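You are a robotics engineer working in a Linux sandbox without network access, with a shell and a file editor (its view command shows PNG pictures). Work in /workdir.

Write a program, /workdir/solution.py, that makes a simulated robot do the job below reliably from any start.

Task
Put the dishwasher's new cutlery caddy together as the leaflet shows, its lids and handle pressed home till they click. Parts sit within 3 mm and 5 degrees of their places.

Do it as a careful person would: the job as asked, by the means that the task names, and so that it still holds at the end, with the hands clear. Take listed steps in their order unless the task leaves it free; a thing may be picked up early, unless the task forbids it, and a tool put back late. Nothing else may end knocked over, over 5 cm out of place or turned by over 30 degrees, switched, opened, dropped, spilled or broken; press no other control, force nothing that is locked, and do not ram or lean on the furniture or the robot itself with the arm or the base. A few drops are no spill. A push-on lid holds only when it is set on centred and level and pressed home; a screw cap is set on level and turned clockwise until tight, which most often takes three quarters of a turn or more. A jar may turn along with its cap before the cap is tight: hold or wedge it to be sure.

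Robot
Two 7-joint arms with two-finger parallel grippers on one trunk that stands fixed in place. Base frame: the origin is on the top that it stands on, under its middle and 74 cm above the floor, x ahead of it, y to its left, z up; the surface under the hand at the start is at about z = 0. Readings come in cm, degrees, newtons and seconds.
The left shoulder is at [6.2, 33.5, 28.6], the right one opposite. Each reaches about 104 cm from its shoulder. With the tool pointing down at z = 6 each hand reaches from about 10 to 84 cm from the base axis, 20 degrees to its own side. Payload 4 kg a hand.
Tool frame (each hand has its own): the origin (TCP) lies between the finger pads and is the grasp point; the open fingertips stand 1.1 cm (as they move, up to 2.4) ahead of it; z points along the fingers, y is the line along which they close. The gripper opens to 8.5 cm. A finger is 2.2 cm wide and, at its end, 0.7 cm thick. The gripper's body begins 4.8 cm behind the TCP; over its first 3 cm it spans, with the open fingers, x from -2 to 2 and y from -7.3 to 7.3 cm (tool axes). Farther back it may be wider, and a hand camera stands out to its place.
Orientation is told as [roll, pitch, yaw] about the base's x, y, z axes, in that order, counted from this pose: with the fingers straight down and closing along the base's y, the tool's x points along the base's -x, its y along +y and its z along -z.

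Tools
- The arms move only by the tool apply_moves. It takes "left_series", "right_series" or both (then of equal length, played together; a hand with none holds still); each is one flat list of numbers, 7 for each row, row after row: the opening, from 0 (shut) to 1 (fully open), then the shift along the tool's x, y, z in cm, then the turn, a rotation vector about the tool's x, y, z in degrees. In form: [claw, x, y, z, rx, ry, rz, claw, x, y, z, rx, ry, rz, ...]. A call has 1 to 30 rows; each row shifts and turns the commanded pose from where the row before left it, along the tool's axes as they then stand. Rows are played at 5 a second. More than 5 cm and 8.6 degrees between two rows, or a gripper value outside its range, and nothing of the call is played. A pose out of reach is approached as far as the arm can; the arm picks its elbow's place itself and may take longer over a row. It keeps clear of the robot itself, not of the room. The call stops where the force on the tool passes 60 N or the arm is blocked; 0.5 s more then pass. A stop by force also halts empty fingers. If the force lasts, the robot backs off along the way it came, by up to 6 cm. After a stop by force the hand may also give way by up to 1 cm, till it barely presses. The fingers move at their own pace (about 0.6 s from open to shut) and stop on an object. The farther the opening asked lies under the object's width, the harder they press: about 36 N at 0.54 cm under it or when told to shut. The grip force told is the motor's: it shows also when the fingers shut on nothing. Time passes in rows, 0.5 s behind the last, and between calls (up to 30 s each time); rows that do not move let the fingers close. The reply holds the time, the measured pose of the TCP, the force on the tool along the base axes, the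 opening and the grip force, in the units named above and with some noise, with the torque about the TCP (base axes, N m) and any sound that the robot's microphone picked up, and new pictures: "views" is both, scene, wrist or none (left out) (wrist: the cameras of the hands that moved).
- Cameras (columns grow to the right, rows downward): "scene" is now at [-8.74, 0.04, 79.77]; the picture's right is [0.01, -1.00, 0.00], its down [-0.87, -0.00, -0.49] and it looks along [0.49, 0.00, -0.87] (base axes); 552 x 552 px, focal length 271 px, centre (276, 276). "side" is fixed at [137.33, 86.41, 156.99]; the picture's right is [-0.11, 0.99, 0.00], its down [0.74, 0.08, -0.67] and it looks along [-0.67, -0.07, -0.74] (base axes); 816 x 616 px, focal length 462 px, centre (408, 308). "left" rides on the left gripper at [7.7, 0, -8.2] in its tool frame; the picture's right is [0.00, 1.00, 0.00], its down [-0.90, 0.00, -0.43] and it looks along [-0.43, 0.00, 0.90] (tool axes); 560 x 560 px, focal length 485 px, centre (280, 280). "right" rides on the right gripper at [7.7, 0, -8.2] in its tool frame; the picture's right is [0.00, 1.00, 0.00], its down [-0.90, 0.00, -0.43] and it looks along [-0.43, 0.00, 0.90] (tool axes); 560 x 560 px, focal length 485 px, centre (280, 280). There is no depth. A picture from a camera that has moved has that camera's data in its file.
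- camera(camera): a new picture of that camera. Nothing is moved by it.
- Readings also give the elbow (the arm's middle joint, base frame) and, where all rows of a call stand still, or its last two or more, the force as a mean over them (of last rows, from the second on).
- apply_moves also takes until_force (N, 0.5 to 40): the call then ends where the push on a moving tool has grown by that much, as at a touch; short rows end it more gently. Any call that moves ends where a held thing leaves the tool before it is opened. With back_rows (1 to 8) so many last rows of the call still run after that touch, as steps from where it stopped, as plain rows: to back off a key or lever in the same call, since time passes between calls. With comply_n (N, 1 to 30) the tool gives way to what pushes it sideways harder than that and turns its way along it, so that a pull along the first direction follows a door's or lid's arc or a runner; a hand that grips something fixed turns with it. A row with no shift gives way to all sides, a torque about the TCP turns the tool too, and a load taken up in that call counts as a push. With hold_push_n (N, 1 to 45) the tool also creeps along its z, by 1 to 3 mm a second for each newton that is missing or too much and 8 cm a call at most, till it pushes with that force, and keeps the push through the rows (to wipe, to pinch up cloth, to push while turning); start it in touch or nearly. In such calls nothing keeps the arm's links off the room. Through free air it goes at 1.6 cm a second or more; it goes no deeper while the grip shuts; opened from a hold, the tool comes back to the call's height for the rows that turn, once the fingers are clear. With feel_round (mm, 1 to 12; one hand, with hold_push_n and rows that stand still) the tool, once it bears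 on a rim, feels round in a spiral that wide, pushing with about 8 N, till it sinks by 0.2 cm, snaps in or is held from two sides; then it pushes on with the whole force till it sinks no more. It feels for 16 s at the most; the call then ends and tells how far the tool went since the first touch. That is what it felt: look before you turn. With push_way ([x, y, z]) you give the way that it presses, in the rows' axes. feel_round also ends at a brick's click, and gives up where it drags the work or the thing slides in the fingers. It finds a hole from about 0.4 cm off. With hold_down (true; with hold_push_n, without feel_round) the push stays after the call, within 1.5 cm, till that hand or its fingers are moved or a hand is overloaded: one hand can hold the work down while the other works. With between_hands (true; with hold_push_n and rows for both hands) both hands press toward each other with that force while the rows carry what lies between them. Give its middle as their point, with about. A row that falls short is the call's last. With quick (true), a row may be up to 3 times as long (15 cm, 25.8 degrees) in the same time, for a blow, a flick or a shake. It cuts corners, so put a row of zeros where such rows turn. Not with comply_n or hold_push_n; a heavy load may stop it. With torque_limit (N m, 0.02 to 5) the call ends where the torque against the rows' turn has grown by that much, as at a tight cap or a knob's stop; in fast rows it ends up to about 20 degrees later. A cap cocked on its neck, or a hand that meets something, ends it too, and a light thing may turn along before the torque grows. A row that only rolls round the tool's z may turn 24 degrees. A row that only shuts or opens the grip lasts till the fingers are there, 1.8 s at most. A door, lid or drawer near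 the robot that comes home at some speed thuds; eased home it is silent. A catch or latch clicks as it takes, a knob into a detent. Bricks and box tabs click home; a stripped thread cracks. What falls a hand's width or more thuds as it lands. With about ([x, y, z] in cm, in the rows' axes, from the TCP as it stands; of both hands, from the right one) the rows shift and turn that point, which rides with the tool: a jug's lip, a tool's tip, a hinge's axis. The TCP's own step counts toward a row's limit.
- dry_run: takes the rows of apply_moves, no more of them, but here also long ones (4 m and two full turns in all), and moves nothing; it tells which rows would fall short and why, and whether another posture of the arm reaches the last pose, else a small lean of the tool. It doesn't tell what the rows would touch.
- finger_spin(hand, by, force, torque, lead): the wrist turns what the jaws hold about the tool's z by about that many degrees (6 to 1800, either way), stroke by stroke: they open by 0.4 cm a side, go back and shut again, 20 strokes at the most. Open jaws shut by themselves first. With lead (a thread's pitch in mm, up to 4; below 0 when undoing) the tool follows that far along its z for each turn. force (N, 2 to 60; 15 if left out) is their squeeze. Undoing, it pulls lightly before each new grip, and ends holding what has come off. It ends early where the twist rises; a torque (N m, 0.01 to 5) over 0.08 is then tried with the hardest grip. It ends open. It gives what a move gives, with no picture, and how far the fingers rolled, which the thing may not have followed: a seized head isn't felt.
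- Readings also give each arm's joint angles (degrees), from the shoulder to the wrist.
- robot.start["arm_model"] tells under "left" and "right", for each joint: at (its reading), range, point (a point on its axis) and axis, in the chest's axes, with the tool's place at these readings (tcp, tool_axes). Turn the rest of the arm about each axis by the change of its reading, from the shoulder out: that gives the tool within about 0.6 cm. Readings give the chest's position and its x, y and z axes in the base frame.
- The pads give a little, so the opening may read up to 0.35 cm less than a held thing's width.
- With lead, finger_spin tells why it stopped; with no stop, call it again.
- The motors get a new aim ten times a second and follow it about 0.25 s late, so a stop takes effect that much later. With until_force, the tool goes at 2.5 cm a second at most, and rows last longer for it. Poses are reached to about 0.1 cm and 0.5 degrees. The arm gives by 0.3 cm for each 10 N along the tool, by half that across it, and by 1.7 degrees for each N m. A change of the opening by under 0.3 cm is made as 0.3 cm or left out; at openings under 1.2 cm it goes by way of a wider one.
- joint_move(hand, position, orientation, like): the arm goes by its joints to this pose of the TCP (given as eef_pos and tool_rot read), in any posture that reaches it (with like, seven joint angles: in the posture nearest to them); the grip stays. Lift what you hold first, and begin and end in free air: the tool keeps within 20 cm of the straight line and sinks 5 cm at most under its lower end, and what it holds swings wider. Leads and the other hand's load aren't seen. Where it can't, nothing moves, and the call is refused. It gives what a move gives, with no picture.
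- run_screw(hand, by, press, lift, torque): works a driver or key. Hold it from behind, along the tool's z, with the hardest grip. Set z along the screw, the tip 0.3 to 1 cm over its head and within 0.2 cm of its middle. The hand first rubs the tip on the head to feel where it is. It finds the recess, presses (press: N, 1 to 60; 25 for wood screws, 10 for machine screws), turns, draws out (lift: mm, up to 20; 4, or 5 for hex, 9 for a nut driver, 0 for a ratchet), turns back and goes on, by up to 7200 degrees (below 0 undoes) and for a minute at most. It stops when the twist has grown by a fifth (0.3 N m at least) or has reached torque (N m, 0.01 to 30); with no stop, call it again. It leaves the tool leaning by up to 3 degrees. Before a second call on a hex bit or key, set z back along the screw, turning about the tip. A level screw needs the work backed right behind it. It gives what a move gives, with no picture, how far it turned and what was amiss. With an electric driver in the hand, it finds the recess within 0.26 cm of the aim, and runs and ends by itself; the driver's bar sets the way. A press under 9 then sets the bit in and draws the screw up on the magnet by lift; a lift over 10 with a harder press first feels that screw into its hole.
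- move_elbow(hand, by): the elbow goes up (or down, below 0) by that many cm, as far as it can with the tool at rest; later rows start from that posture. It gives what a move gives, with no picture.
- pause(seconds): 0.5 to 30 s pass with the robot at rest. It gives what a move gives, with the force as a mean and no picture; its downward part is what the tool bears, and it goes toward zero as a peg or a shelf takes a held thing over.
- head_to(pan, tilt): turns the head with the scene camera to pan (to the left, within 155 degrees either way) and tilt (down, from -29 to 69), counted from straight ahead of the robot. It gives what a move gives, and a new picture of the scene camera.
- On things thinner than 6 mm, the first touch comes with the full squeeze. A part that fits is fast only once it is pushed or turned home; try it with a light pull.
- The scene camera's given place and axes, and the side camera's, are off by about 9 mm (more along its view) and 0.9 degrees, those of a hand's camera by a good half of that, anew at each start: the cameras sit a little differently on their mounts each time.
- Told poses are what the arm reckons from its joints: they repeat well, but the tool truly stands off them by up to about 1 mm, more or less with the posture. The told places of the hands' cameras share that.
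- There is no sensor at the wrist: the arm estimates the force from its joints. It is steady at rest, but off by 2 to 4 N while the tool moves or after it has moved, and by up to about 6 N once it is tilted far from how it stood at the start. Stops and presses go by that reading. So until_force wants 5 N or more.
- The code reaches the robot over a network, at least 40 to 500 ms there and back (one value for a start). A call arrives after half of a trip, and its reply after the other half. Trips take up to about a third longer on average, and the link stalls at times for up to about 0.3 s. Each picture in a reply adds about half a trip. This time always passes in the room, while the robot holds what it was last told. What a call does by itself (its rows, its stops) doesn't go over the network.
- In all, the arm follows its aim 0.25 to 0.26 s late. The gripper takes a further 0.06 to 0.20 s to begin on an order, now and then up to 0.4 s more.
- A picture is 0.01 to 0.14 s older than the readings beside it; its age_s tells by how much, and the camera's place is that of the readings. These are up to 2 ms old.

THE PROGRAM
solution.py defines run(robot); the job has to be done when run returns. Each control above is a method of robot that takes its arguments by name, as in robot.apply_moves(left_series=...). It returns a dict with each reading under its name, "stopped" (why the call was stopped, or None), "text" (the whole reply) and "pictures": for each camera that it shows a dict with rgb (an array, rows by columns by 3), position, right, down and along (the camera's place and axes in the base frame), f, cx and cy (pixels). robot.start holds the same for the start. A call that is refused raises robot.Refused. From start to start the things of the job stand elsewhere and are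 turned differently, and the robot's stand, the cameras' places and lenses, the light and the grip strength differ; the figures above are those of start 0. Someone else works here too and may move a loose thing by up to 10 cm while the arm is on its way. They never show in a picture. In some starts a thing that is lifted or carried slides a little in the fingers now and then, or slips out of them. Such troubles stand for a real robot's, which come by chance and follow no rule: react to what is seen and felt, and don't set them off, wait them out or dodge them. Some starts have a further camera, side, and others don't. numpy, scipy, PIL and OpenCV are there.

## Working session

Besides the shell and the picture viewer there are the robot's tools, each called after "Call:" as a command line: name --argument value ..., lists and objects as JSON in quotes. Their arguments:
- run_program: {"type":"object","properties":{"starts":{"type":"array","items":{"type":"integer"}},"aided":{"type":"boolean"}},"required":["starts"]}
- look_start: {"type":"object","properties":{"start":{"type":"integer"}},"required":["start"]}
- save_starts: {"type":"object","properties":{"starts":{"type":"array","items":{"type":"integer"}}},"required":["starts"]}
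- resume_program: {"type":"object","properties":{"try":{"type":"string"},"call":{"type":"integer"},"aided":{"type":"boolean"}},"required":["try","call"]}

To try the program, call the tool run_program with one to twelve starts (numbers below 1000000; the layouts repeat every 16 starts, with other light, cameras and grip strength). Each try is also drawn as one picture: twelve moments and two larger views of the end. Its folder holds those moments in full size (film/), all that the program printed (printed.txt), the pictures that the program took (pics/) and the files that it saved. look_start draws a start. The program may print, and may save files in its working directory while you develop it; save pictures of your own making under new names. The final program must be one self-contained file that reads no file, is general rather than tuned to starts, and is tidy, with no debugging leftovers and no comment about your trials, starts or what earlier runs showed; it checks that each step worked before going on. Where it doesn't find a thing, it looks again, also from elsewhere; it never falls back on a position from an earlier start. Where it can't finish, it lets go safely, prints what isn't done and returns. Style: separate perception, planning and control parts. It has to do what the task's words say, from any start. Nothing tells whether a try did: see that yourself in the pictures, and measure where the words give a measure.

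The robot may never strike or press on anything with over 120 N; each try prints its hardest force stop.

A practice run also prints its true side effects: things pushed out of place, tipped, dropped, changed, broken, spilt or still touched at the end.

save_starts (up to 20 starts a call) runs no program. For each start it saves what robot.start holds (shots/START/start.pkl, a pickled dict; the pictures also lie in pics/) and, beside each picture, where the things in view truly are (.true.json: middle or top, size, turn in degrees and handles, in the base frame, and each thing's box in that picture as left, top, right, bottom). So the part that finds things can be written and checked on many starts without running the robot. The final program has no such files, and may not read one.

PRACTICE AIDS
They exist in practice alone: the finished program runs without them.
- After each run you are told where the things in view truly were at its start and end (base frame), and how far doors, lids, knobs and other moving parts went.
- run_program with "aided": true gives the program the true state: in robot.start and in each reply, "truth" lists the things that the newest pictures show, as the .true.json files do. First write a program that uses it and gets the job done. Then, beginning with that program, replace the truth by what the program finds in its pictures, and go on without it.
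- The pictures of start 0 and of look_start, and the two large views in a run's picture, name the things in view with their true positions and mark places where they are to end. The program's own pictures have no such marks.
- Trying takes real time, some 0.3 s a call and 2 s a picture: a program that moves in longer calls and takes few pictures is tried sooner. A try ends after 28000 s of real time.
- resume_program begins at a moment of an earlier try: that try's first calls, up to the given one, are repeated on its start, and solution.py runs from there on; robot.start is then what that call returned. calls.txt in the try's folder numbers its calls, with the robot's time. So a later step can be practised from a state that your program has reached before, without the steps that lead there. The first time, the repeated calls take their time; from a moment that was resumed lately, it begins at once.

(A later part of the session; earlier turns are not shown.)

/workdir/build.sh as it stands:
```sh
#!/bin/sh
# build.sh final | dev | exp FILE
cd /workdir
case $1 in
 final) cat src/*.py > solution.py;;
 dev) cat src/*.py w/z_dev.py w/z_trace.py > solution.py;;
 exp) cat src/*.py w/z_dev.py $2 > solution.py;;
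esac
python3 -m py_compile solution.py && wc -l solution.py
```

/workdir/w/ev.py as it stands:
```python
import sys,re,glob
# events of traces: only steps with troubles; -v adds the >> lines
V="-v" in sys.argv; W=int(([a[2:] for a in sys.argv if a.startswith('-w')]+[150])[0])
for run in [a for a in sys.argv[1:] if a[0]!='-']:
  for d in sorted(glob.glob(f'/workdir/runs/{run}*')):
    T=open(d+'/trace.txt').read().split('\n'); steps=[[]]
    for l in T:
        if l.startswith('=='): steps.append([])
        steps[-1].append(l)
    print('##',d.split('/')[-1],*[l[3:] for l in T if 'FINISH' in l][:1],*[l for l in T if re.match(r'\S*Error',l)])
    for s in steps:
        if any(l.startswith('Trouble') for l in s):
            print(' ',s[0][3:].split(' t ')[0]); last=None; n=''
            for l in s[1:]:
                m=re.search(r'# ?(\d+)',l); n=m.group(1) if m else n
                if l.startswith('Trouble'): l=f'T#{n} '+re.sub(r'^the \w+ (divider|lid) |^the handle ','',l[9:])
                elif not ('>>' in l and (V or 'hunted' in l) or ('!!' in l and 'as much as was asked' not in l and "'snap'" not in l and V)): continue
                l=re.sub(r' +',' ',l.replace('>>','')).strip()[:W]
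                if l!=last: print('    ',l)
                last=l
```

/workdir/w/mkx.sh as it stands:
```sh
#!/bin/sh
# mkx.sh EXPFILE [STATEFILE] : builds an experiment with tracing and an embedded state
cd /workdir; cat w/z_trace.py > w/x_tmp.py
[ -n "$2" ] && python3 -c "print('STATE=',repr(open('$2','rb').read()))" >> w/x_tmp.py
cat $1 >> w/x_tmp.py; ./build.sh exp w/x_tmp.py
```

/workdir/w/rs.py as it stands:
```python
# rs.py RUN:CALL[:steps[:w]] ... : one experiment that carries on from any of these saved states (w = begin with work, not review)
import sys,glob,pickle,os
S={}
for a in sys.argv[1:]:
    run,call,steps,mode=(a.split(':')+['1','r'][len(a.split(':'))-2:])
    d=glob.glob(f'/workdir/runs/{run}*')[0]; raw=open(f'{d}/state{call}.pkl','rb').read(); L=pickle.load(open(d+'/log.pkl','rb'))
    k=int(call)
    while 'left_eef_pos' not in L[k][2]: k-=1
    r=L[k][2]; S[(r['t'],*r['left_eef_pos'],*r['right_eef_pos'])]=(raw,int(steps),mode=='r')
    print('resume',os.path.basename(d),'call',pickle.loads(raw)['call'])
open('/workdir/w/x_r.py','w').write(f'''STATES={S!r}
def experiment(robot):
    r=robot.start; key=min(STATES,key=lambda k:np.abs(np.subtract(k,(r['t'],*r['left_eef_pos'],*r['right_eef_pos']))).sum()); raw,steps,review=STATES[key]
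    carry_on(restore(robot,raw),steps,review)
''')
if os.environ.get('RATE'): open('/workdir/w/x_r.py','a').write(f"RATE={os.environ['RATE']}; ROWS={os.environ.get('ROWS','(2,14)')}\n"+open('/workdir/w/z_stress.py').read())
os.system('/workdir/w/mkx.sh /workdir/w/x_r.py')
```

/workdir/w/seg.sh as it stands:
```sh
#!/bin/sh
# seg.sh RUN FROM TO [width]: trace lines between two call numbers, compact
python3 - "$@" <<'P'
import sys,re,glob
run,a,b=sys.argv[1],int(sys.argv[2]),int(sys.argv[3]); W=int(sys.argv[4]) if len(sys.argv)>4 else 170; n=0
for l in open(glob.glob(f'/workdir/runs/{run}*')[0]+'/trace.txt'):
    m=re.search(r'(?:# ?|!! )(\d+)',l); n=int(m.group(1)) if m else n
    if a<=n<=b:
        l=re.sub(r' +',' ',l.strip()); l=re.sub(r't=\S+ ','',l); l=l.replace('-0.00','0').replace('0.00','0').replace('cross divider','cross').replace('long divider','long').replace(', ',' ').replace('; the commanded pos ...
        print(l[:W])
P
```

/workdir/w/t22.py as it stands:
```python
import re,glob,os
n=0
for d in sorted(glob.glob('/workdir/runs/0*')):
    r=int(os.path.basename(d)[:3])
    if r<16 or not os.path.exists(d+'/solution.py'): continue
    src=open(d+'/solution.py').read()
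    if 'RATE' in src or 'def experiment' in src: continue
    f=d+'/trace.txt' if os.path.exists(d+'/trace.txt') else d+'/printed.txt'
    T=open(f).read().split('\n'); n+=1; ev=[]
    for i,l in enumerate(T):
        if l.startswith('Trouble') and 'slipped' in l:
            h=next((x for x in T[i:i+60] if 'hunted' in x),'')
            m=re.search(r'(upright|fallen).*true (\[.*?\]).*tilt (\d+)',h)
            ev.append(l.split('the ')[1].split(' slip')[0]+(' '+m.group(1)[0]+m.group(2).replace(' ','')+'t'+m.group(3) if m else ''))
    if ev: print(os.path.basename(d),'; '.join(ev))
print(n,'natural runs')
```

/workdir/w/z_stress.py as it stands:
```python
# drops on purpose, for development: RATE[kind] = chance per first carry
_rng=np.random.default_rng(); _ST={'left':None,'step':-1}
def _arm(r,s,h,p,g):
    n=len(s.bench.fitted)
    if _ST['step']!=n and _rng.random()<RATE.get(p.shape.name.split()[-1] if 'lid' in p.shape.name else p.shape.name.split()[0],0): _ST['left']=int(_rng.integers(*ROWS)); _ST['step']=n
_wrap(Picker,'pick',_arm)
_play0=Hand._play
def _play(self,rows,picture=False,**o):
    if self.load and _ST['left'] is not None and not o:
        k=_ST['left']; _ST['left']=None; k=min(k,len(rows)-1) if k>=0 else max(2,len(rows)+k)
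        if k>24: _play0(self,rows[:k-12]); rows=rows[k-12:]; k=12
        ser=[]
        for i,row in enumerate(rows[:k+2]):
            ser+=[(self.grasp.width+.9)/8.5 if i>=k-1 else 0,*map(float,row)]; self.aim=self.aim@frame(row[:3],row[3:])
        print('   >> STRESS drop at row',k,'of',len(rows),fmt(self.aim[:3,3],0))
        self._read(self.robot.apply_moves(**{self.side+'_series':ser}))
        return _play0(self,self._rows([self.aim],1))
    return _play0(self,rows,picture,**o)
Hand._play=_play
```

```bash
cd /workdir; export OMP_NUM_THREADS=1; python3 w/rs.py 046_start12:304:1:w 046_start11:306:1:w
```

```text
2323 solution.py
resume 046_start12 call 304
resume 046_start11 call 306
```

Call:
resume_program --try "046_start12" --call 304 --aided true

```text
start 12: the program ran to its end; ended at 736 s after 69 calls; force stops 0; side effects: none; picture: runs/047_start12/film.png
truly, at the start (base frame, cm): long divider middle [37.8, -28.0, 5.3], turned -90.0 degrees; cross divider middle [26.5, -28.8, 5.3], turned -90.0 degrees; cross divider middle [26.5, -19.3, 5.3], turned -90.0 degrees; cross divider middle [26.5, -37.8, 5.3], turned -90.0 degrees; blue grid lid middle [38.2, 41.9, 1.8], turned -110.0 degrees; blue grid lid middle [19.1, 37.7, 2.0], turned -80.0 degrees; blue grid lid middle [40.7, 31.7, 2.0], turned -11.0 degrees; blue grid lid middle [34.1, 18.9, 2.0], turned -84.0 degrees; orange grid lid middle [20.8, 4.0, 2.0], turned 43.0 degrees; orange grid lid middle [14.5, -18.1, 1.2], turned 97.0 degrees; caddy handle middle [45.0, -26.0, 5.9], turned -90.0 degrees; cutlery caddy shell middle [36.0, 0.0, 5.6], turned -90.0 degrees; caddy leaflet middle [59.5, 0.0, 13.3], turned -90.0 degrees; brown parts board middle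 [33.5, 0.0, 1.5], turned -90.0 degrees
truly, at the end (base frame, cm): long divider middle [35.9, 0.0, 5.7], turned -90.0 degrees; cross divider middle [35.9, 5.9, 5.7], turned 90.0 degrees; cross divider middle [36.0, 0.0, 5.7], turned -90.0 degrees; cross divider middle [35.9, -5.9, 5.7], turned -90.0 degrees; blue grid lid middle [38.2, 42.0, 1.8], turned -109.0 degrees; blue grid lid middle [33.0, -3.0, 10.9], turned -90.0 degrees; blue grid lid middle [38.8, 3.0, 10.9], turned -90.0 degrees; blue grid lid middle [38.8, -2.9, 10.9], turned -90.0 degrees; orange grid lid middle [20.8, 4.0, 2.0], turned 43.0 degrees; orange grid lid middle [14.5, -18.1, 1.2], turned 97.0 degrees; caddy handle middle [45.0, -26.0, 5.9], turned -90.0 degrees; teal t-shirt middle [31.1, -56.7, 3.2], its own corners (two of the hem, then the upper outer ends) [[31.5, -64.6, 0.1], [30.7, -57.4, 0.1], [40.9, -51.8, 0.1], [23.4, -62.2, 0.1]], the middle of its top edge [33.3, -48.3, 0.5], 21% lying open
calls 69 real 326 cpu 33
```

Call:
resume_program --try "046_start11" --call 306 --aided true

```text
start 11: the program ran to its end; ended at 726 s after 37 calls; force stops 0; side effects: none; picture: runs/048_start11/film.png
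truly, at the start (base frame, cm): long divider middle [37.8, -38.0, 5.3], turned -90.0 degrees; cross divider middle [26.5, -38.8, 5.3], turned -90.0 degrees; cross divider middle [26.5, -29.3, 5.3], turned -90.0 degrees; cross divider middle [26.5, -47.8, 5.3], turned -90.0 degrees; blue grid lid middle [31.3, 28.2, 2.0], turned -16.0 degrees; blue grid lid middle [17.5, 30.4, 1.7], turned 17.0 degrees; blue grid lid middle [42.5, 29.9, 2.0], turned -157.0 degrees; blue grid lid middle [35.5, 9.6, 2.0], turned -117.0 degrees; orange grid lid middle [22.5, 0.8, 2.0], turned -122.0 degrees; orange grid lid middle [25.2, -22.5, 2.0], turned 70.0 degrees; caddy handle middle [45.0, -36.0, 5.9], turned -90.0 degrees; cutlery caddy shell middle [36.0, -10.0, 5.6], turned -90.0 degrees; caddy leaflet middle [59.5, -10.0, 13.3], turned -90.0 degrees; brown parts board middle [33.5, -10.0, 1.5], turned -90.0 degrees
truly, at the end (base frame, cm): long divider middle [36.1, -10.0, 5.7], turned 90.0 degrees; cross divider middle [36.1, -4.1, 5.7], turned -90.0 degrees; cross divider middle [36.0, -10.0, 5.7], turned -90.0 degrees; cross divider middle [36.0, -15.9, 5.7], turned -90.0 degrees; blue grid lid middle [39.0, -7.1, 10.9], turned -90.0 degrees; blue grid lid middle [33.2, -7.1, 10.9], turned 90.0 degrees; blue grid lid middle [33.2, -13.0, 10.9], turned -90.0 degrees; blue grid lid middle [39.0, -13.0, 10.9], turned -90.0 degrees; orange grid lid middle [33.2, -1.2, 10.9], turned -90.0 degrees; orange grid lid middle [39.0, -18.9, 10.9], turned 90.0 degrees; caddy handle middle [36.1, -10.0, 12.9], turned 90.0 degrees; teal t-shirt middle [31.1, -66.7, 3.2], its own corners (two of the hem, then the upper outer ends) [[31.5, -74.6, 0.1], [30.7, -67.4, 0.1], [40.9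, -61.8, 0.1], [23.4, -72.2, 0.1]], the middle of its top edge [33.3, -58.3, 0.5], 21% lying open
calls 37 real 169 cpu 3
```

```bash
cd /workdir; export OMP_NUM_THREADS=1; python3 w/ev.py 047 048; w/seg.sh 047_start12 0 80 150 | grep -E "take|taken|snap" | head -8; w/seg.sh 048_start11 0 80 170 | grep -E "not entered|25\)|snap|hover r" | head
```

```text
## 047_start12 FINISH 7 of 11
## 048_start11 FINISH 11 of 11
>> #16 take left grasp[0.0 -0.0 -1.9] z[0.0 0.0 1.0] w5.7 d0.7 sk0 at[33 3 12] dir[-0.0 -0.0 -1.0]
#17 fit[take] blue lid 0.68/879 d[0.02 0.02 0.11 1.03 -0.47 -0.09] at[32.77 2.89 10.16]
#17 fit[take] blue lid 0.74/255 d[0.01 0 0.01 0 0 0] at[32.77 2.88 10.16]
>> #27 taken o=5.21 mid[32.77 2.89 9.81] h-91 t179 | true [32.9 2.8 10.0] yaw -1.0 tilt 180
>> #44 take right grasp[0.9 0.0 2.8] z[-0.4 -0.0 -0.9] w0.5 d1.3 sk0.0 FINAL at[42 18 32] dir[-0.5 0.9 -0.1]
#45 fit[take] blue lid 0.57/828 d[0 0.03 0.03 -0.03 -0.16 -0.91] at[40.73 20.65 31.64]
#45 fit[take] blue lid 0.56/269 d[-0.01 0 -0.01 0 0 0] at[40.73 20.66 31.64]
>> #48 taken o=0.53 mid[40.83 20.32 31.55] h-6 t104 | true [40.8 20.3 31.7] yaw 25.0 tilt 100
#13 hover r [35.98 -10.12 22.93] rot[-0.3 -0.1 -89.9] F[3.5 2.4 -1.7] o=1.61 | true [36.0 -10.0 16.2] yaw 90.0 tilt 0 rel [0.13 0.06 6.73]
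>> not entered # 28
#29 push([0 0 -4.00],25) HIT r [36.05 -10.12 19.58] rot[-0.2 -0.1 -89.9] F[2.6 1.3 0.9] o=1.61 | true [36.1 -10.0 12.9] yaw 90.0 tilt 0 rel [0.13 0.08 6.68]
```

```bash
cd /workdir; export OMP_NUM_THREADS=1; ./build.sh dev; python3 w/t22.py | tail -32 | cut -c1-120
```

```text
2319 solution.py
016_start18 cross divider
017_start17 blue lid
017_start23 cross divider
017_start25 cross divider
023_start31 orange lid
028_start47 long divider
029_start35 cross divider f[35.9,-28.0,3.0]t114; cross divider f[32.4,-30.5,3.0]t65
029_start47 cross divider u[26.6,-19.3,5.3]t4; handle f[47.9,-44.5,1.2]t92; handle f[36.2,-1.8,8.5]t11
034_start39 orange lid u[25.0,-8.5,2.0]t0
036_start42 long divider f[34.2,-10.4,8.1]t64; orange lid u[24.5,-8.9,2.0]t0
036_start44 orange lid u[22.7,-11.8,2.0]t0
036_start51 long divider u[37.9,-38.1,5.3]t2; blue lid u[42.3,28.8,2.0]t0
037_start50 cross divider f[26.7,-14.5,6.3]t90
037_start53 blue lid u[42.1,19.9,2.0]t0
037_start54 cross divider f[36.0,-17.7,10.5]t90; orange lid u[19.7,-19.8,2.0]t0
038_start56 blue lid u[31.8,38.5,2.0]t0
038_start58 blue lid u[42.5,18.4,2.0]t0
039_start65 blue lid
039_start68 long divider
039_start72 handle
67 natural runs
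```

Call:
run_program --starts '[17,18,25,35,42,47,50,51,53,54,68,72]' --aided true

```text
start 17: the program ran to its end; ended at 689 s after 301 calls; force stops 0; side effects: none; picture: runs/049_start17/film.png
truly, at the start (base frame, cm): long divider middle [37.8, -28.0, 5.3], turned -90.0 degrees; cross divider middle [26.5, -28.8, 5.3], turned -90.0 degrees; cross divider middle [26.5, -19.3, 5.3], turned -90.0 degrees; cross divider middle [26.5, -37.8, 5.3], turned -90.0 degrees; blue grid lid middle [32.0, 34.5, 2.0], turned -90.0 degrees; blue grid lid middle [21.9, 37.3, 2.0], turned 178.0 degrees; blue grid lid middle [39.9, 38.5, 2.0], turned -112.0 degrees; blue grid lid middle [36.7, 25.8, 2.0], turned -98.0 degrees; orange grid lid middle [23.6, 6.6, 2.0], turned 127.0 degrees; orange grid lid middle [12.0, -10.9, 1.2], turned 132.0 degrees; caddy handle middle [45.0, -26.0, 5.9], turned -90.0 degrees; cutlery caddy shell middle [36.0, 0.0, 5.6], turned -90.0 degrees; caddy leaflet middle [59.4, 1.0, 13.3], turned -90.0 degrees; brown parts board middle [33.5, 0.0, 1.5], turned -90.0 degrees
truly, at the end (base frame, cm): long divider middle [35.9, 0.1, 5.7], turned -90.0 degrees; cross divider middle [35.9, 6.0, 5.7], turned -90.0 degrees; cross divider middle [35.9, 0.1, 5.7], turned -90.0 degrees; cross divider middle [35.8, -5.8, 5.7], turned -90.0 degrees; blue grid lid middle [38.8, 3.0, 10.9], turned -91.0 degrees; blue grid lid middle [33.0, -2.8, 10.9], turned 90.0 degrees; blue grid lid middle [33.0, 3.1, 10.9], turned -90.0 degrees; blue grid lid middle [38.8, -2.9, 10.9], turned -90.0 degrees; orange grid lid middle [38.7, -8.8, 10.9], turned 90.0 degrees; orange grid lid middle [33.0, 9.0, 10.9], turned 90.0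 degrees; caddy handle middle [35.9, 0.1, 12.9], turned -90.0 degrees; teal t-shirt middle [31.1, -56.7, 3.2], its own corners (two of the hem, then the upper outer ends) [[31.5, -64.6, 0.1], [30.7, -57.4, 0.1], [40.9, -51.8, 0.1], [23.4, -62.2, 0.1]], the middle of its top edge [33.3, -48.3, 0.5], 21% lying open
calls 301 real 1350 cpu 48

start 18: the program ran to its end; ended at 897 s after 452 calls; force stops 0; side effects: none; picture: runs/049_start18/film.png
truly, at the start (base frame, cm): long divider middle [37.8, -23.0, 5.3], turned -90.0 degrees; cross divider middle [26.5, -23.8, 5.3], turned -90.0 degrees; cross divider middle [26.5, -14.3, 5.3], turned -90.0 degrees; cross divider middle [26.5, -32.8, 5.3], turned -90.0 degrees; blue grid lid middle [33.0, 30.3, 2.0], turned 113.0 degrees; blue grid lid middle [16.8, 42.6, 1.6], turned 98.0 degrees; blue grid lid middle [41.0, 39.5, 2.0], turned -90.0 degrees; blue grid lid middle [31.7, 43.9, 2.0], turned -12.0 degrees; orange grid lid middle [22.7, 7.5, 2.0], turned -90.0 degrees; orange grid lid middle [17.1, -7.1, 1.7], turned 143.0 degrees; caddy handle middle [45.0, -21.0, 5.9], turned -90.0 degrees; cutlery caddy shell middle [36.0, 5.0, 5.6], turned -90.0 degrees; brown parts board middle [33.5, 5.0, 1.5], turned -90.0 degrees; caddy leaflet middle [60.4, 6.2, 13.3], turned -90.0 degrees
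truly, at the end (base frame, cm): long divider middle [36.0, 5.0, 5.7], turned -90.0 degrees; cross divider middle [36.0, -0.8, 5.7], turned -90.0 degrees; cross divider middle [36.0, 5.1, 5.7], turned -90.0 degrees; cross divider middle [35.9, 11.0, 5.7], turned -90.0 degrees; blue grid lid middle [38.9, 2.1, 10.9], turned 90.0 degrees; blue grid lid middle [33.0, 8.0, 10.9], turned -89.0 degrees; blue grid lid middle [38.8, 8.0, 10.9], turned -90.0 degrees; blue grid lid middle [33.1, 2.1, 10.9], turned -90.0 degrees; orange grid lid middle [38.9, -3.8, 10.9], turned 90.0 degrees; orange grid lid middle [33.0, 13.9, 10.9], turned 90.0 degrees; caddy handle middle [35.9, 5.0, 12.9], turned -90.0 degrees; teal t-shirt middle [31.1, -51.7, 3.2], its own corners (two of the hem, then the upper outer ends) [[31.5, -59.6, 0.1], [30.7, -52.4, 0.1], [40.9, -46.8, 0.1], [23.4, -57.2, 0.1]], the middle of its top edge [33.3, -43.3, 0.5], 21% lying open
calls 452 real 1910 cpu 142

start 25: the program ran to its end; ended at 694 s after 356 calls; force stops 0; side effects: none; picture: runs/049_start25/film.png
truly, at the start (base frame, cm): long divider middle [37.8, -28.0, 5.3], turned -90.0 degrees; cross divider middle [26.5, -28.8, 5.3], turned -90.0 degrees; cross divider middle [26.5, -19.3, 5.3], turned -90.0 degrees; cross divider middle [26.5, -37.8, 5.3], turned -90.0 degrees; blue grid lid middle [32.0, 34.5, 2.0], turned -90.0 degrees; blue grid lid middle [18.6, 38.0, 1.9], turned 82.0 degrees; blue grid lid middle [40.5, 41.5, 1.9], turned 166.0 degrees; blue grid lid middle [40.8, 28.5, 2.0], turned -113.0 degrees; orange grid lid middle [24.5, 10.2, 2.0], turned 134.0 degrees; orange grid lid middle [13.5, -12.2, 1.2], turned 13.0 degrees; caddy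 handle middle [45.0, -26.0, 5.9], turned -90.0 degrees; caddy leaflet middle [60.0, -1.3, 13.3], turned -89.0 degrees; cutlery caddy shell middle [36.0, 0.0, 5.6], turned -90.0 degrees; brown parts board middle [33.5, 0.0, 1.5], turned -90.0 degrees
truly, at the end (base frame, cm): long divider middle [35.6, 0.0, 5.7], turned -90.0 degrees; cross divider middle [35.6, 6.0, 5.7], turned -90.0 degrees; cross divider middle [35.6, 0.1, 5.7], turned -90.0 degrees; cross divider middle [35.6, -5.9, 5.7], turned -90.0 degrees; blue grid lid middle [38.5, 3.0, 10.9], turned -90.0 degrees; blue grid lid middle [32.7, -2.9, 10.9], turned 90.0 degrees; blue grid lid middle [32.7, 3.0, 10.9], turned 90.0 degrees; blue grid lid middle [38.5, -2.9, 10.9], turned -91.0 degrees; orange grid lid middle [38.5, -8.8, 10.9], turned -90.0 degrees; orange grid lid middle [32.8, 8.9, 10.9], turned 90.0 degrees; caddy handle middle [35.6, 0.1, 12.9], turned -90.0 degrees; teal t-shirt middle [31.1, -56.7, 3.2], its own corners (two of the hem, then the upper outer ends) [[31.5, -64.6, 0.1], [30.7, -57.4, 0.1], [40.9, -51.8, 0.1], [23.4, -62.2, 0.1]], the middle of its top edge [33.3, -48.3, 0.5], 21% lying open
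calls 356 real 1502 cpu 61

start 35: the program ran to its end; ended at 857 s after 362 calls; force stops 0; side effects: none; picture: runs/049_start35/film.png
truly, at the start (base frame, cm): long divider middle [37.8, -38.0, 5.3], turned -90.0 degrees; cross divider middle [26.5, -38.8, 5.3], turned -90.0 degrees; cross divider middle [26.5, -29.3, 5.3], turned -90.0 degrees; cross divider middle [26.5, -47.8, 5.3], turned -90.0 degrees; blue grid lid middle [32.7, 27.1, 2.0], turned -17.0 degrees; blue grid lid middle [17.1, 30.7, 1.6], turned -5.0 degrees; blue grid lid middle [42.3, 28.8, 2.0], turned 29.0 degrees; blue grid lid middle [35.4, 15.2, 2.0], turned -175.0 degrees; orange grid lid middle [20.7, -4.8, 2.0], turned 143.0 degrees; orange grid lid middle [17.6, -22.4, 1.7], turned 116.0 degrees; caddy handle middle [45.0, -36.0, 5.9], turned -90.0 degrees; caddy leaflet middle [59.5, -10.0, 13.3], turned -90.0 degrees; cutlery caddy shell middle [36.0, -10.0, 5.6], turned -90.0 degrees; teal t-shirt middle [31.1, -66.7, 3.2], its own corners (two of the hem, then the upper outer ends) [[31.5, -74.6, 0.1], [30.7, -67.4, 0.1], [40.9, -61.8, 0.1], [23.4, -72.2, 0.1]], the middle of its top edge [33.3, -58.3, 0.5], 21% lying open; brown parts board middle [33.5, -10.0, 1.5], turned -90.0 degrees
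truly, at the end (base frame, cm): long divider middle [35.8, -10.2, 5.7], turned 90.0 degrees; cross divider middle [35.7, -4.4, 5.7], turned -90.0 degrees; cross divider middle [35.7, -10.2, 5.7], turned -90.0 degrees; cross divider middle [35.7, -16.2, 5.7], turned -90.0 degrees; blue grid lid middle [38.7, -7.3, 10.9], turned -90.0 degrees; blue grid lid middle [32.9, -7.3, 10.9], turned 90.0 degrees; blue grid lid middle [32.9, -13.2, 10.9], turned 90.0 degrees; blue grid lid middle [38.7, -13.2, 10.9], turned -90.0 degrees; orange grid lid middle [32.9, -1.4, 10.9], turned 90.0 degrees; orange grid lid middle [38.7, -19.1, 10.9], turned 90.0 degrees; caddy handle middle [35.8, -10.2, 12.9], turned 90.0 degrees; teal t-shirt middle [31.1, -66.7, 3.2], its own corners (two of the hem, then the upper outer ends) [[31.5, -74.6, 0.1], [30.7, -67.4, 0.1], [40.9, -61.8, 0.1], [23.4, -72.2, 0.1]], the middle of its top edge [33.3, -58.3, 0.5], 21% lying open
calls 362 real 1659 cpu 62

start 42: the program ran to its end; ended at 832 s after 388 calls; force stops 0; side effects: none; picture: runs/049_start42/film.png
truly, at the start (base frame, cm): long divider middle [37.8, -38.0, 5.3], turned -90.0 degrees; cross divider middle [26.5, -38.8, 5.3], turned -90.0 degrees; cross divider middle [26.5, -29.3, 5.3], turned -90.0 degrees; cross divider middle [26.5, -47.8, 5.3], turned -90.0 degrees; blue grid lid middle [32.2, 30.4, 2.0], turned 160.0 degrees; blue grid lid middle [23.1, 31.8, 1.8], turned -69.0 degrees; blue grid lid middle [41.0, 24.5, 2.0], turned -90.0 degrees; blue grid lid middle [36.2, 14.8, 2.0], turned 8.0 degrees; orange grid lid middle [24.6, -3.9, 2.0], turned 115.0 degrees; orange grid lid middle [16.4, -14.9, 1.6], turned -177.0 degrees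; caddy handle middle [45.0, -36.0, 5.9], turned -90.0 degrees; cutlery caddy shell middle [36.0, -10.0, 5.6], turned -90.0 degrees; caddy leaflet middle [60.3, -9.7, 13.3], turned -90.0 degrees; brown parts board middle [33.5, -10.0, 1.5], turned -90.0 degrees
truly, at the end (base frame, cm): long divider middle [36.1, -10.2, 5.7], turned 90.0 degrees; cross divider middle [36.1, -4.3, 5.7], turned -90.0 degrees; cross divider middle [36.0, -10.2, 5.7], turned -90.0 degrees; cross divider middle [36.1, -16.1, 5.7], turned -90.0 degrees; blue grid lid middle [33.2, -13.2, 10.9], turned 90.0 degrees; blue grid lid middle [33.1, -7.3, 10.9], turned -90.0 degrees; blue grid lid middle [38.9, -7.2, 10.9], turned -90.0 degrees; blue grid lid middle [39.0, -13.1, 10.9], turned 90.0 degrees; orange grid lid middle [39.0, -19.0, 10.9], turned 90.0 degrees; orange grid lid middle [33.1, -1.4, 10.9], turned -90.0 degrees; caddy handle middle [36.1, -10.2, 12.9], turned 90.0 degrees; teal t-shirt middle [31.1, -66.7, 3.2], its own corners (two of the hem, then the upper outer ends) [[31.5, -74.6, 0.1], [30.7, -67.4, 0.1], [40.9, -61.8, 0.1], [23.4, -72.2, 0.1]], the middle of its top edge [33.3, -58.3, 0.5], 21% lying open
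calls 388 real 1591 cpu 105

start 47: the program ran to its end; ended at 821 s after 383 calls; force stops 0; side effects: none; picture: runs/049_start47/film.png
truly, at the start (base frame, cm): long divider middle [37.8, -28.0, 5.3], turned -90.0 degrees; cross divider middle [26.5, -28.8, 5.3], turned -90.0 degrees; cross divider middle [26.5, -19.3, 5.3], turned -90.0 degrees; cross divider middle [26.5, -37.8, 5.3], turned -90.0 degrees; blue grid lid middle [29.8, 36.7, 2.0], turned -81.0 degrees; blue grid lid middle [16.8, 41.8, 1.6], turned 121.0 degrees; blue grid lid middle [40.5, 35.6, 2.0], turned -135.0 degrees; blue grid lid middle [35.6, 22.9, 2.0], turned 39.0 degrees; orange grid lid middle [24.2, 4.4, 2.0], turned 2.0 degrees; orange grid lid middle [14.1, -14.2, 1.2], turned -72.0 degrees; caddy handle middle [45.0, -26.0, 5.9], turned -90.0 degrees; caddy leaflet middle [59.9, -1.3, 13.3], turned -91.0 degrees; cutlery caddy shell middle [36.0, 0.0, 5.6], turned -90.0 degrees; brown parts board middle [33.5, 0.0, 1.5], turned -90.0 degrees
truly, at the end (base frame, cm): long divider middle [35.6, -0.3, 5.7], turned -91.0 degrees; cross divider middle [35.8, 5.6, 5.7], turned -91.0 degrees; cross divider middle [35.6, -0.3, 5.7], turned -91.0 degrees; cross divider middle [35.5, -6.2, 5.7], turned -91.0 degrees; blue grid lid middle [32.7, -3.2, 10.9], turned -91.0 degrees; blue grid lid middle [32.8, 2.7, 10.9], turned 89.0 degrees; blue grid lid middle [38.6, 2.6, 10.9], turned -91.0 degrees; blue grid lid middle [38.5, -3.3, 10.9], turned 89.0 degrees; orange grid lid middle [38.4, -9.2, 10.9], turned -91.0 degrees; orange grid lid middle [32.8, 8.6, 10.9], turned 89.0 degrees; caddy handle middle [35.6, -0.3, 12.9], turned -91.0 degrees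; teal t-shirt middle [31.1, -56.7, 3.2], its own corners (two of the hem, then the upper outer ends) [[31.5, -64.6, 0.1], [30.7, -57.4, 0.1], [40.9, -51.8, 0.1], [23.4, -62.2, 0.1]], the middle of its top edge [33.3, -48.3, 0.5], 21% lying open
calls 383 real 1660 cpu 120

start 50: the program ran to its end; ended at 636 s after 299 calls; force stops 0; side effects: none; picture: runs/049_start50/film.png
truly, at the start (base frame, cm): long divider middle [37.8, -23.0, 5.3], turned -90.0 degrees; cross divider middle [26.5, -23.8, 5.3], turned -90.0 degrees; cross divider middle [26.5, -14.3, 5.3], turned -90.0 degrees; cross divider middle [26.5, -32.8, 5.3], turned -90.0 degrees; blue grid lid middle [33.0, 30.3, 2.0], turned 113.0 degrees; blue grid lid middle [16.8, 42.6, 1.6], turned 98.0 degrees; blue grid lid middle [41.0, 39.5, 2.0], turned -90.0 degrees; blue grid lid middle [31.7, 43.9, 2.0], turned -12.0 degrees; orange grid lid middle [22.7, 7.5, 2.0], turned -90.0 degrees; orange grid lid middle [17.1, -7.1, 1.7], turned 143.0 degrees; caddy handle middle [45.0, -21.0, 5.9], turned -90.0 degrees; cutlery caddy shell middle [36.0, 5.0, 5.6], turned -90.0 degrees; caddy leaflet middle [60.4, 6.2, 13.3], turned -90.0 degrees; brown parts board middle [33.5, 5.0, 1.5], turned -90.0 degrees
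truly, at the end (base frame, cm): long divider middle [35.9, 5.1, 5.7], turned -90.0 degrees; cross divider middle [35.9, 11.0, 5.7], turned -90.0 degrees; cross divider middle [35.9, 5.0, 5.7], turned -90.0 degrees; cross divider middle [35.9, -0.8, 5.7], turned -90.0 degrees; blue grid lid middle [38.8, 2.1, 10.9], turned 90.0 degrees; blue grid lid middle [33.0, 8.0, 10.9], turned -90.0 degrees; blue grid lid middle [38.8, 8.0, 10.9], turned -90.0 degrees; blue grid lid middle [33.0, 2.1, 10.9], turned -90.0 degrees; orange grid lid middle [38.8, -3.8, 10.9], turned 90.0 degrees; orange grid lid middle [33.0, 13.9, 10.9], turned 90.0 degrees; caddy handle middle [35.9, 5.0, 12.9], turned -90.0 degrees; teal t-shirt middle [31.1, -51.7, 3.2], its own corners (two of the hem, then the upper outer ends) [[31.5, -59.6, 0.1], [30.7, -52.4, 0.1], [40.9, -46.8, 0.1], [23.4, -57.2, 0.1]], the middle of its top edge [33.3, -43.3, 0.5], 21% lying open
calls 299 real 1276 cpu 48

start 51: the program ran to its end; ended at 714 s after 354 calls; force stops 0; side effects: none; picture: runs/049_start51/film.png
truly, at the start (base frame, cm): long divider middle [37.8, -38.0, 5.3], turned -90.0 degrees; cross divider middle [26.5, -38.8, 5.3], turned -90.0 degrees; cross divider middle [26.5, -29.3, 5.3], turned -90.0 degrees; cross divider middle [26.5, -47.8, 5.3], turned -90.0 degrees; blue grid lid middle [32.7, 27.1, 2.0], turned -17.0 degrees; blue grid lid middle [17.1, 30.7, 1.6], turned -5.0 degrees; blue grid lid middle [42.3, 28.8, 2.0], turned 29.0 degrees; blue grid lid middle [35.4, 15.2, 2.0], turned -175.0 degrees; orange grid lid middle [20.7, -4.8, 2.0], turned 143.0 degrees; orange grid lid middle [17.6, -22.4, 1.7], turned 116.0 degrees; caddy handle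 middle [45.0, -36.0, 5.9], turned -90.0 degrees; caddy leaflet middle [59.5, -10.0, 13.3], turned -90.0 degrees; cutlery caddy shell middle [36.0, -10.0, 5.6], turned -90.0 degrees; brown parts board middle [33.5, -10.0, 1.5], turned -90.0 degrees; teal t-shirt middle [31.1, -66.7, 3.2], its own corners (two of the hem, then the upper outer ends) [[31.5, -74.6, 0.1], [30.7, -67.4, 0.1], [40.9, -61.8, 0.1], [23.4, -72.2, 0.1]], the middle of its top edge [33.3, -58.3, 0.5], 21% lying open
truly, at the end (base frame, cm): long divider middle [35.8, -10.0, 5.7], turned 90.0 degrees; cross divider middle [35.7, -4.0, 5.7], turned -90.0 degrees; cross divider middle [35.8, -9.9, 5.7], turned -90.0 degrees; cross divider middle [35.8, -15.8, 5.7], turned -90.0 degrees; blue grid lid middle [38.7, -7.0, 10.9], turned -90.0 degrees; blue grid lid middle [32.9, -7.0, 10.9], turned 90.0 degrees; blue grid lid middle [32.9, -12.9, 10.9], turned 90.0 degrees; blue grid lid middle [38.7, -12.9, 10.9], turned -90.0 degrees; orange grid lid middle [32.8, -1.1, 10.9], turned 90.0 degrees; orange grid lid middle [38.7, -18.8, 10.9], turned 90.0 degrees; caddy handle middle [35.8, -9.9, 12.9], turned 90.0 degrees; teal t-shirt middle [31.1, -66.7, 3.2], its own corners (two of the hem, then the upper outer ends) [[31.5, -74.6, 0.1], [30.7, -67.4, 0.1], [40.9, -61.8, 0.1], [23.4, -72.2, 0.1]], the middle of its top edge [33.3, -58.3, 0.5], 21% lying open
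calls 354 real 1461 cpu 66

start 53: the program ran to its end; ended at 1089 s after 430 calls; force stops 0; side effects: none; picture: runs/049_start53/film.png
truly, at the start (base frame, cm): long divider middle [37.8, -23.0, 5.3], turned -90.0 degrees; cross divider middle [26.5, -23.8, 5.3], turned -90.0 degrees; cross divider middle [26.5, -14.3, 5.3], turned -90.0 degrees; cross divider middle [26.5, -32.8, 5.3], turned -90.0 degrees; blue grid lid middle [38.6, 47.2, 1.7], turned 93.0 degrees; blue grid lid middle [26.1, 46.4, 1.9], turned 22.0 degrees; blue grid lid middle [41.0, 39.5, 2.0], turned -90.0 degrees; blue grid lid middle [41.0, 29.0, 2.0], turned -90.0 degrees; orange grid lid middle [22.1, 10.4, 2.0], turned -18.0 degrees; orange grid lid middle [13.1, -11.2, 1.2], turned 111.0 degrees; caddy handle middle [45.0, -21.0, 5.9], turned -90.0 degrees; caddy leaflet middle [59.5, 5.0, 13.3], turned -90.0 degrees; cutlery caddy shell middle [36.0, 5.0, 5.6], turned -90.0 degrees; brown parts board middle [33.5, 5.0, 1.5], turned -90.0 degrees
truly, at the end (base frame, cm): long divider middle [36.0, 4.9, 5.7], turned 90.0 degrees; cross divider middle [36.0, 10.9, 5.7], turned -90.0 degrees; cross divider middle [36.0, 4.9, 5.7], turned -90.0 degrees; cross divider middle [36.1, -0.9, 5.7], turned -90.0 degrees; blue grid lid middle [33.1, 2.0, 10.9], turned 90.0 degrees; blue grid lid middle [33.1, 7.9, 10.9], turned -90.0 degrees; blue grid lid middle [38.9, 7.9, 10.9], turned -90.0 degrees; blue grid lid middle [38.9, 2.0, 10.9], turned -90.0 degrees; orange grid lid middle [38.9, -3.9, 10.9], turned 90.0 degrees; orange grid lid middle [33.0, 13.8, 10.9], turned -90.0 degrees; caddy handle middle [36.0, 4.9, 12.9], turned -90.0 degrees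; teal t-shirt middle [31.1, -51.7, 3.2], its own corners (two of the hem, then the upper outer ends) [[31.5, -59.6, 0.1], [30.7, -52.4, 0.1], [40.9, -46.8, 0.1], [23.4, -57.2, 0.1]], the middle of its top edge [33.3, -43.3, 0.5], 21% lying open
calls 430 real 2075 cpu 140

start 54: the program ran to its end; ended at 668 s after 298 calls; force stops 0; side effects: none; picture: runs/049_start54/film.png
truly, at the start (base frame, cm): long divider middle [37.8, -38.0, 5.3], turned -90.0 degrees; cross divider middle [26.5, -38.8, 5.3], turned -90.0 degrees; cross divider middle [26.5, -29.3, 5.3], turned -90.0 degrees; cross divider middle [26.5, -47.8, 5.3], turned -90.0 degrees; blue grid lid middle [39.7, 22.3, 2.0], turned 81.0 degrees; blue grid lid middle [22.7, 31.8, 1.8], turned -45.0 degrees; blue grid lid middle [40.0, 31.6, 1.8], turned 10.0 degrees; blue grid lid middle [37.4, 13.9, 2.0], turned 165.0 degrees; orange grid lid middle [22.6, -0.7, 2.0], turned -144.0 degrees; orange grid lid middle [19.8, -19.8, 2.0], turned 148.0 degrees; caddy handle middle [45.0, -36.0, 5.9], turned -90.0 degrees; cutlery caddy shell middle [36.0, -10.0, 5.6], turned -90.0 degrees; caddy leaflet middle [60.2, -12.4, 13.3], turned -90.0 degrees; brown parts board middle [33.5, -10.0, 1.5], turned -90.0 degrees; teal t-shirt middle [31.1, -66.7, 3.2], its own corners (two of the hem, then the upper outer ends) [[31.5, -74.6, 0.1], [30.7, -67.4, 0.1], [40.9, -61.8, 0.1], [23.4, -72.2, 0.1]], the middle of its top edge [33.3, -58.3, 0.5], 21% lying open
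truly, at the end (base frame, cm): long divider middle [36.0, -10.0, 5.7], turned 90.0 degrees; cross divider middle [36.1, -4.1, 5.7], turned -90.0 degrees; cross divider middle [36.0, -10.0, 5.7], turned -90.0 degrees; cross divider middle [36.0, -15.9, 5.7], turned -90.0 degrees; blue grid lid middle [39.0, -7.0, 10.9], turned 90.0 degrees; blue grid lid middle [33.2, -7.0, 10.9], turned -90.0 degrees; blue grid lid middle [33.2, -12.9, 10.9], turned -90.0 degrees; blue grid lid middle [39.0, -12.9, 10.9], turned -90.0 degrees; orange grid lid middle [33.2, -1.1, 10.9], turned 90.0 degrees; orange grid lid middle [38.9, -18.8, 10.9], turned 90.0 degrees; caddy handle middle [36.1, -10.0, 12.9], turned 90.0 degrees; teal t-shirt middle [31.1, -66.7, 3.2], its own corners (two of the hem, then the upper outer ends) [[31.5, -74.6, 0.1], [30.7, -67.4, 0.1], [40.9, -61.8, 0.1], [23.4, -72.2, 0.1]], the middle of its top edge [33.3, -58.3, 0.5], 21% lying open
calls 298 real 1360 cpu 55

start 68: the program ran to its end; ended at 572 s after 295 calls; force stops 0; side effects: none; picture: runs/049_start68/film.png
truly, at the start (base frame, cm): long divider middle [32.8, -28.0, 5.3], turned -90.0 degrees; cross divider middle [21.5, -28.8, 5.3], turned -90.0 degrees; cross divider middle [21.5, -19.3, 5.3], turned -90.0 degrees; cross divider middle [21.5, -37.8, 5.3], turned -90.0 degrees; blue grid lid middle [27.7, 40.5, 2.0], turned -156.0 degrees; blue grid lid middle [15.8, 41.8, 1.7], turned -148.0 degrees; blue grid lid middle [35.4, 31.9, 2.0], turned 7.0 degrees; blue grid lid middle [36.0, 24.0, 2.0], turned -90.0 degrees; orange grid lid middle [17.4, 5.4, 2.0], turned -88.0 degrees; orange grid lid middle [8.1, -17.0, 1.2], turned 14.0 degrees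; caddy handle middle [40.0, -26.0, 5.9], turned -90.0 degrees; caddy leaflet middle [54.5, 0.0, 13.3], turned -90.0 degrees; cutlery caddy shell middle [31.0, 0.0, 5.6], turned -90.0 degrees; brown parts board middle [28.5, 0.0, 1.5], turned -90.0 degrees
truly, at the end (base frame, cm): long divider middle [31.0, 0.0, 5.7], turned -90.0 degrees; cross divider middle [30.9, 5.9, 5.7], turned -90.0 degrees; cross divider middle [31.0, 0.0, 5.7], turned -90.0 degrees; cross divider middle [30.9, -6.0, 5.7], turned -90.0 degrees; blue grid lid middle [28.1, -3.0, 10.9], turned -90.0 degrees; blue grid lid middle [28.1, 2.9, 10.9], turned 90.0 degrees; blue grid lid middle [33.9, 2.9, 10.9], turned 90.0 degrees; blue grid lid middle [33.9, -3.0, 10.9], turned -90.0 degrees; orange grid lid middle [33.9, -8.9, 10.9], turned -90.0 degrees; orange grid lid middle [28.1, 8.8, 10.9], turned 90.0 degrees; caddy handle middle [31.0, 0.0, 12.9], turned -90.0 degrees; teal t-shirt middle [26.1, -56.7, 3.2], its own corners (two of the hem, then the upper outer ends) [[26.5, -64.6, 0.1], [25.7, -57.4, 0.1], [35.9, -51.8, 0.1], [18.4, -62.2, 0.1]], the middle of its top edge [28.3, -48.3, 0.5], 21% lying open
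calls 295 real 1141 cpu 57

start 72: the program ran to its end; ended at 598 s after 296 calls; force stops 0; side effects: none; picture: runs/049_start72/film.png
truly, at the start (base frame, cm): long divider middle [37.8, -28.0, 5.3], turned -90.0 degrees; cross divider middle [26.5, -28.8, 5.3], turned -90.0 degrees; cross divider middle [26.5, -19.3, 5.3], turned -90.0 degrees; cross divider middle [26.5, -37.8, 5.3], turned -90.0 degrees; blue grid lid middle [31.8, 38.6, 2.0], turned -78.0 degrees; blue grid lid middle [20.1, 36.4, 2.0], turned 6.0 degrees; blue grid lid middle [40.2, 37.6, 2.0], turned -170.0 degrees; blue grid lid middle [35.0, 20.9, 2.0], turned -117.0 degrees; orange grid lid middle [22.7, 2.5, 2.0], turned -90.0 degrees; orange grid lid middle [25.4, -11.8, 2.0], turned 81.0 degrees; caddy handle middle [45.0, -26.0, 5.9], turned -90.0 degrees; caddy leaflet middle [60.1, 8.1, 13.3], turned -90.0 degrees; cutlery caddy shell middle [36.0, 0.0, 5.6], turned -90.0 degrees; brown parts board middle [33.5, 0.0, 1.5], turned -90.0 degrees
truly, at the end (base frame, cm): long divider middle [35.8, 0.0, 5.7], turned -90.0 degrees; cross divider middle [35.9, 5.9, 5.7], turned -90.0 degrees; cross divider middle [35.8, 0.0, 5.7], turned -90.0 degrees; cross divider middle [35.9, -5.9, 5.7], turned -90.0 degrees; blue grid lid middle [33.0, 3.0, 10.9], turned -90.0 degrees; blue grid lid middle [33.0, -2.9, 10.9], turned -90.0 degrees; blue grid lid middle [38.8, 3.0, 10.9], turned -90.0 degrees; blue grid lid middle [38.8, -2.9, 10.9], turned -90.0 degrees; orange grid lid middle [33.0, 8.9, 10.9], turned 90.0 degrees; orange grid lid middle [38.7, -8.8, 10.9], turned 90.0 degrees; caddy handle middle [35.9, 0.0, 12.9], turned -90.0 degrees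; teal t-shirt middle [31.1, -56.7, 3.2], its own corners (two of the hem, then the upper outer ends) [[31.5, -64.6, 0.1], [30.7, -57.4, 0.1], [40.9, -51.8, 0.1], [23.4, -62.2, 0.1]], the middle of its top edge [33.3, -48.3, 0.5], 21% lying open
calls 296 real 1179 cpu 50
```

```bash
cd /workdir; export OMP_NUM_THREADS=1; rm -rf w/src_v2; cp -r src w/src_v2; python3 w/ev.py 049 | cut -c1-130; grep -c "not entered" runs/049*/trace.txt | tr '\n' ' '; grep -h "!!" runs/049*/trace.txt | grep -v -E "snap|thud|left the tool" | cut -c1-200 | head
```

```text
## 049_start17 FINISH 11 of 11
## 049_start18 FINISH 11 of 11
  cross divider [0.00 5.90 -0.05] # 99
     T#108 slipped out of the fingers
     hunted # 133 fallen mid[31.71 -12.91 2.85] h3 t90 | true [31.7, -13.0, 2.8] yaw 3.0 tilt 90
  blue lid [2.90 -2.95 0.30] # 270
     T#277 slipped out of the fingers
     hunted # 284 upright mid[36.03 26.10 2.06] h17 t2 | true [36.0, 26.0, 2.0] yaw 107.0 tilt 0
     T#290 slipped out of the fingers
     hunted # 296 upright mid[36.00 26.13 2.06] h17 t4 | true [36.1, 26.1, 2.0] yaw 107.0 tilt 0
## 049_start25 FINISH 11 of 11
## 049_start35 FINISH 11 of 11
  blue lid [-2.90 2.95 0.30] # 231
     T#250 slipped out of the fingers
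     hunted # 261 upright mid[28.11 10.39 1.81] h-54 t0 | true [28.0, 10.4, 2.0] yaw 36.0 tilt 0
     T#265 has moved
     hunted # 271 upright mid[29.73 15.35 1.84] h-53 t2 | true [29.6, 15.4, 2.0] yaw 37.0 tilt 0
## 049_start42 FINISH 11 of 11
## 049_start47 FINISH 11 of 11
  long divider [0.00 0.00 -0.05] # 50
     T#72 does not seem to sit in its place
     hunted # 121 fallen mid[35.54 -1.54 10.21] h85 t28 | true [35.6, -1.7, 10.2] yaw -95.0 tilt 28
## 049_start50 FINISH 11 of 11
## 049_start51 FINISH 11 of 11
  orange lid [2.90 -8.85 0.30] # 260
     T#273 slipped out of the fingers
## 049_start53 FINISH 11 of 11
  long divider [0.00 0.00 -0.05] # 52
     T#60 slipped out of the fingers
     hunted # 89 fallen mid[33.32 3.82 8.29] h58 t62 | true [33.3, 3.9, 8.3] yaw -122.0 tilt 62
  blue lid [2.90 2.95 0.30] # 258
     T#262 has moved
     hunted # 270 upright mid[32.94 35.69 1.86] h-2 t0 | true [32.9, 35.7, 2.0] yaw -92.0 tilt 0
  blue lid [-2.90 -2.95 0.30] # 289
     T#298 slipped out of the fingers
     hunted # 306 upright mid[25.95 46.99 1.71] h-64 t11 | true [25.9, 47.0, 1.8] yaw 25.0 tilt 11
  orange lid [2.90 -8.85 0.30] # 347
     T#357 slipped out of the fingers
     hunted # 366 upright mid[21.95 10.24 1.88] h74 t5 | true [21.9, 10.3, 2.0] yaw -16.0 tilt 0
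## 049_start54 FINISH 11 of 11
  blue lid [2.90 -2.95 0.30] # 135
     T#141 has moved
     hunted # 147 upright mid[32.25 6.79 2.07] h81 t1 | true [32.3, 6.8, 2.0] yaw 170.0 tilt 0
## 049_start68 FINISH 11 of 11
## 049_start72 FINISH 11 of 11
runs/049_start17/trace.txt:0 runs/049_start18/trace.txt:0 runs/049_start25/trace.txt:0 runs/049_start35/trace.txt:0 runs/049_start42/trace.txt:0 runs/049_start47/trace.txt:0 runs/049_start50/trace.txt:0 runs/049_start51/trace.txt:0 runs/049_start53/trace.txt:0 runs/049_start54/trace.txt:0 runs/049_start68/trace.txt:0 runs/049_start72/trace.txt:0 
```

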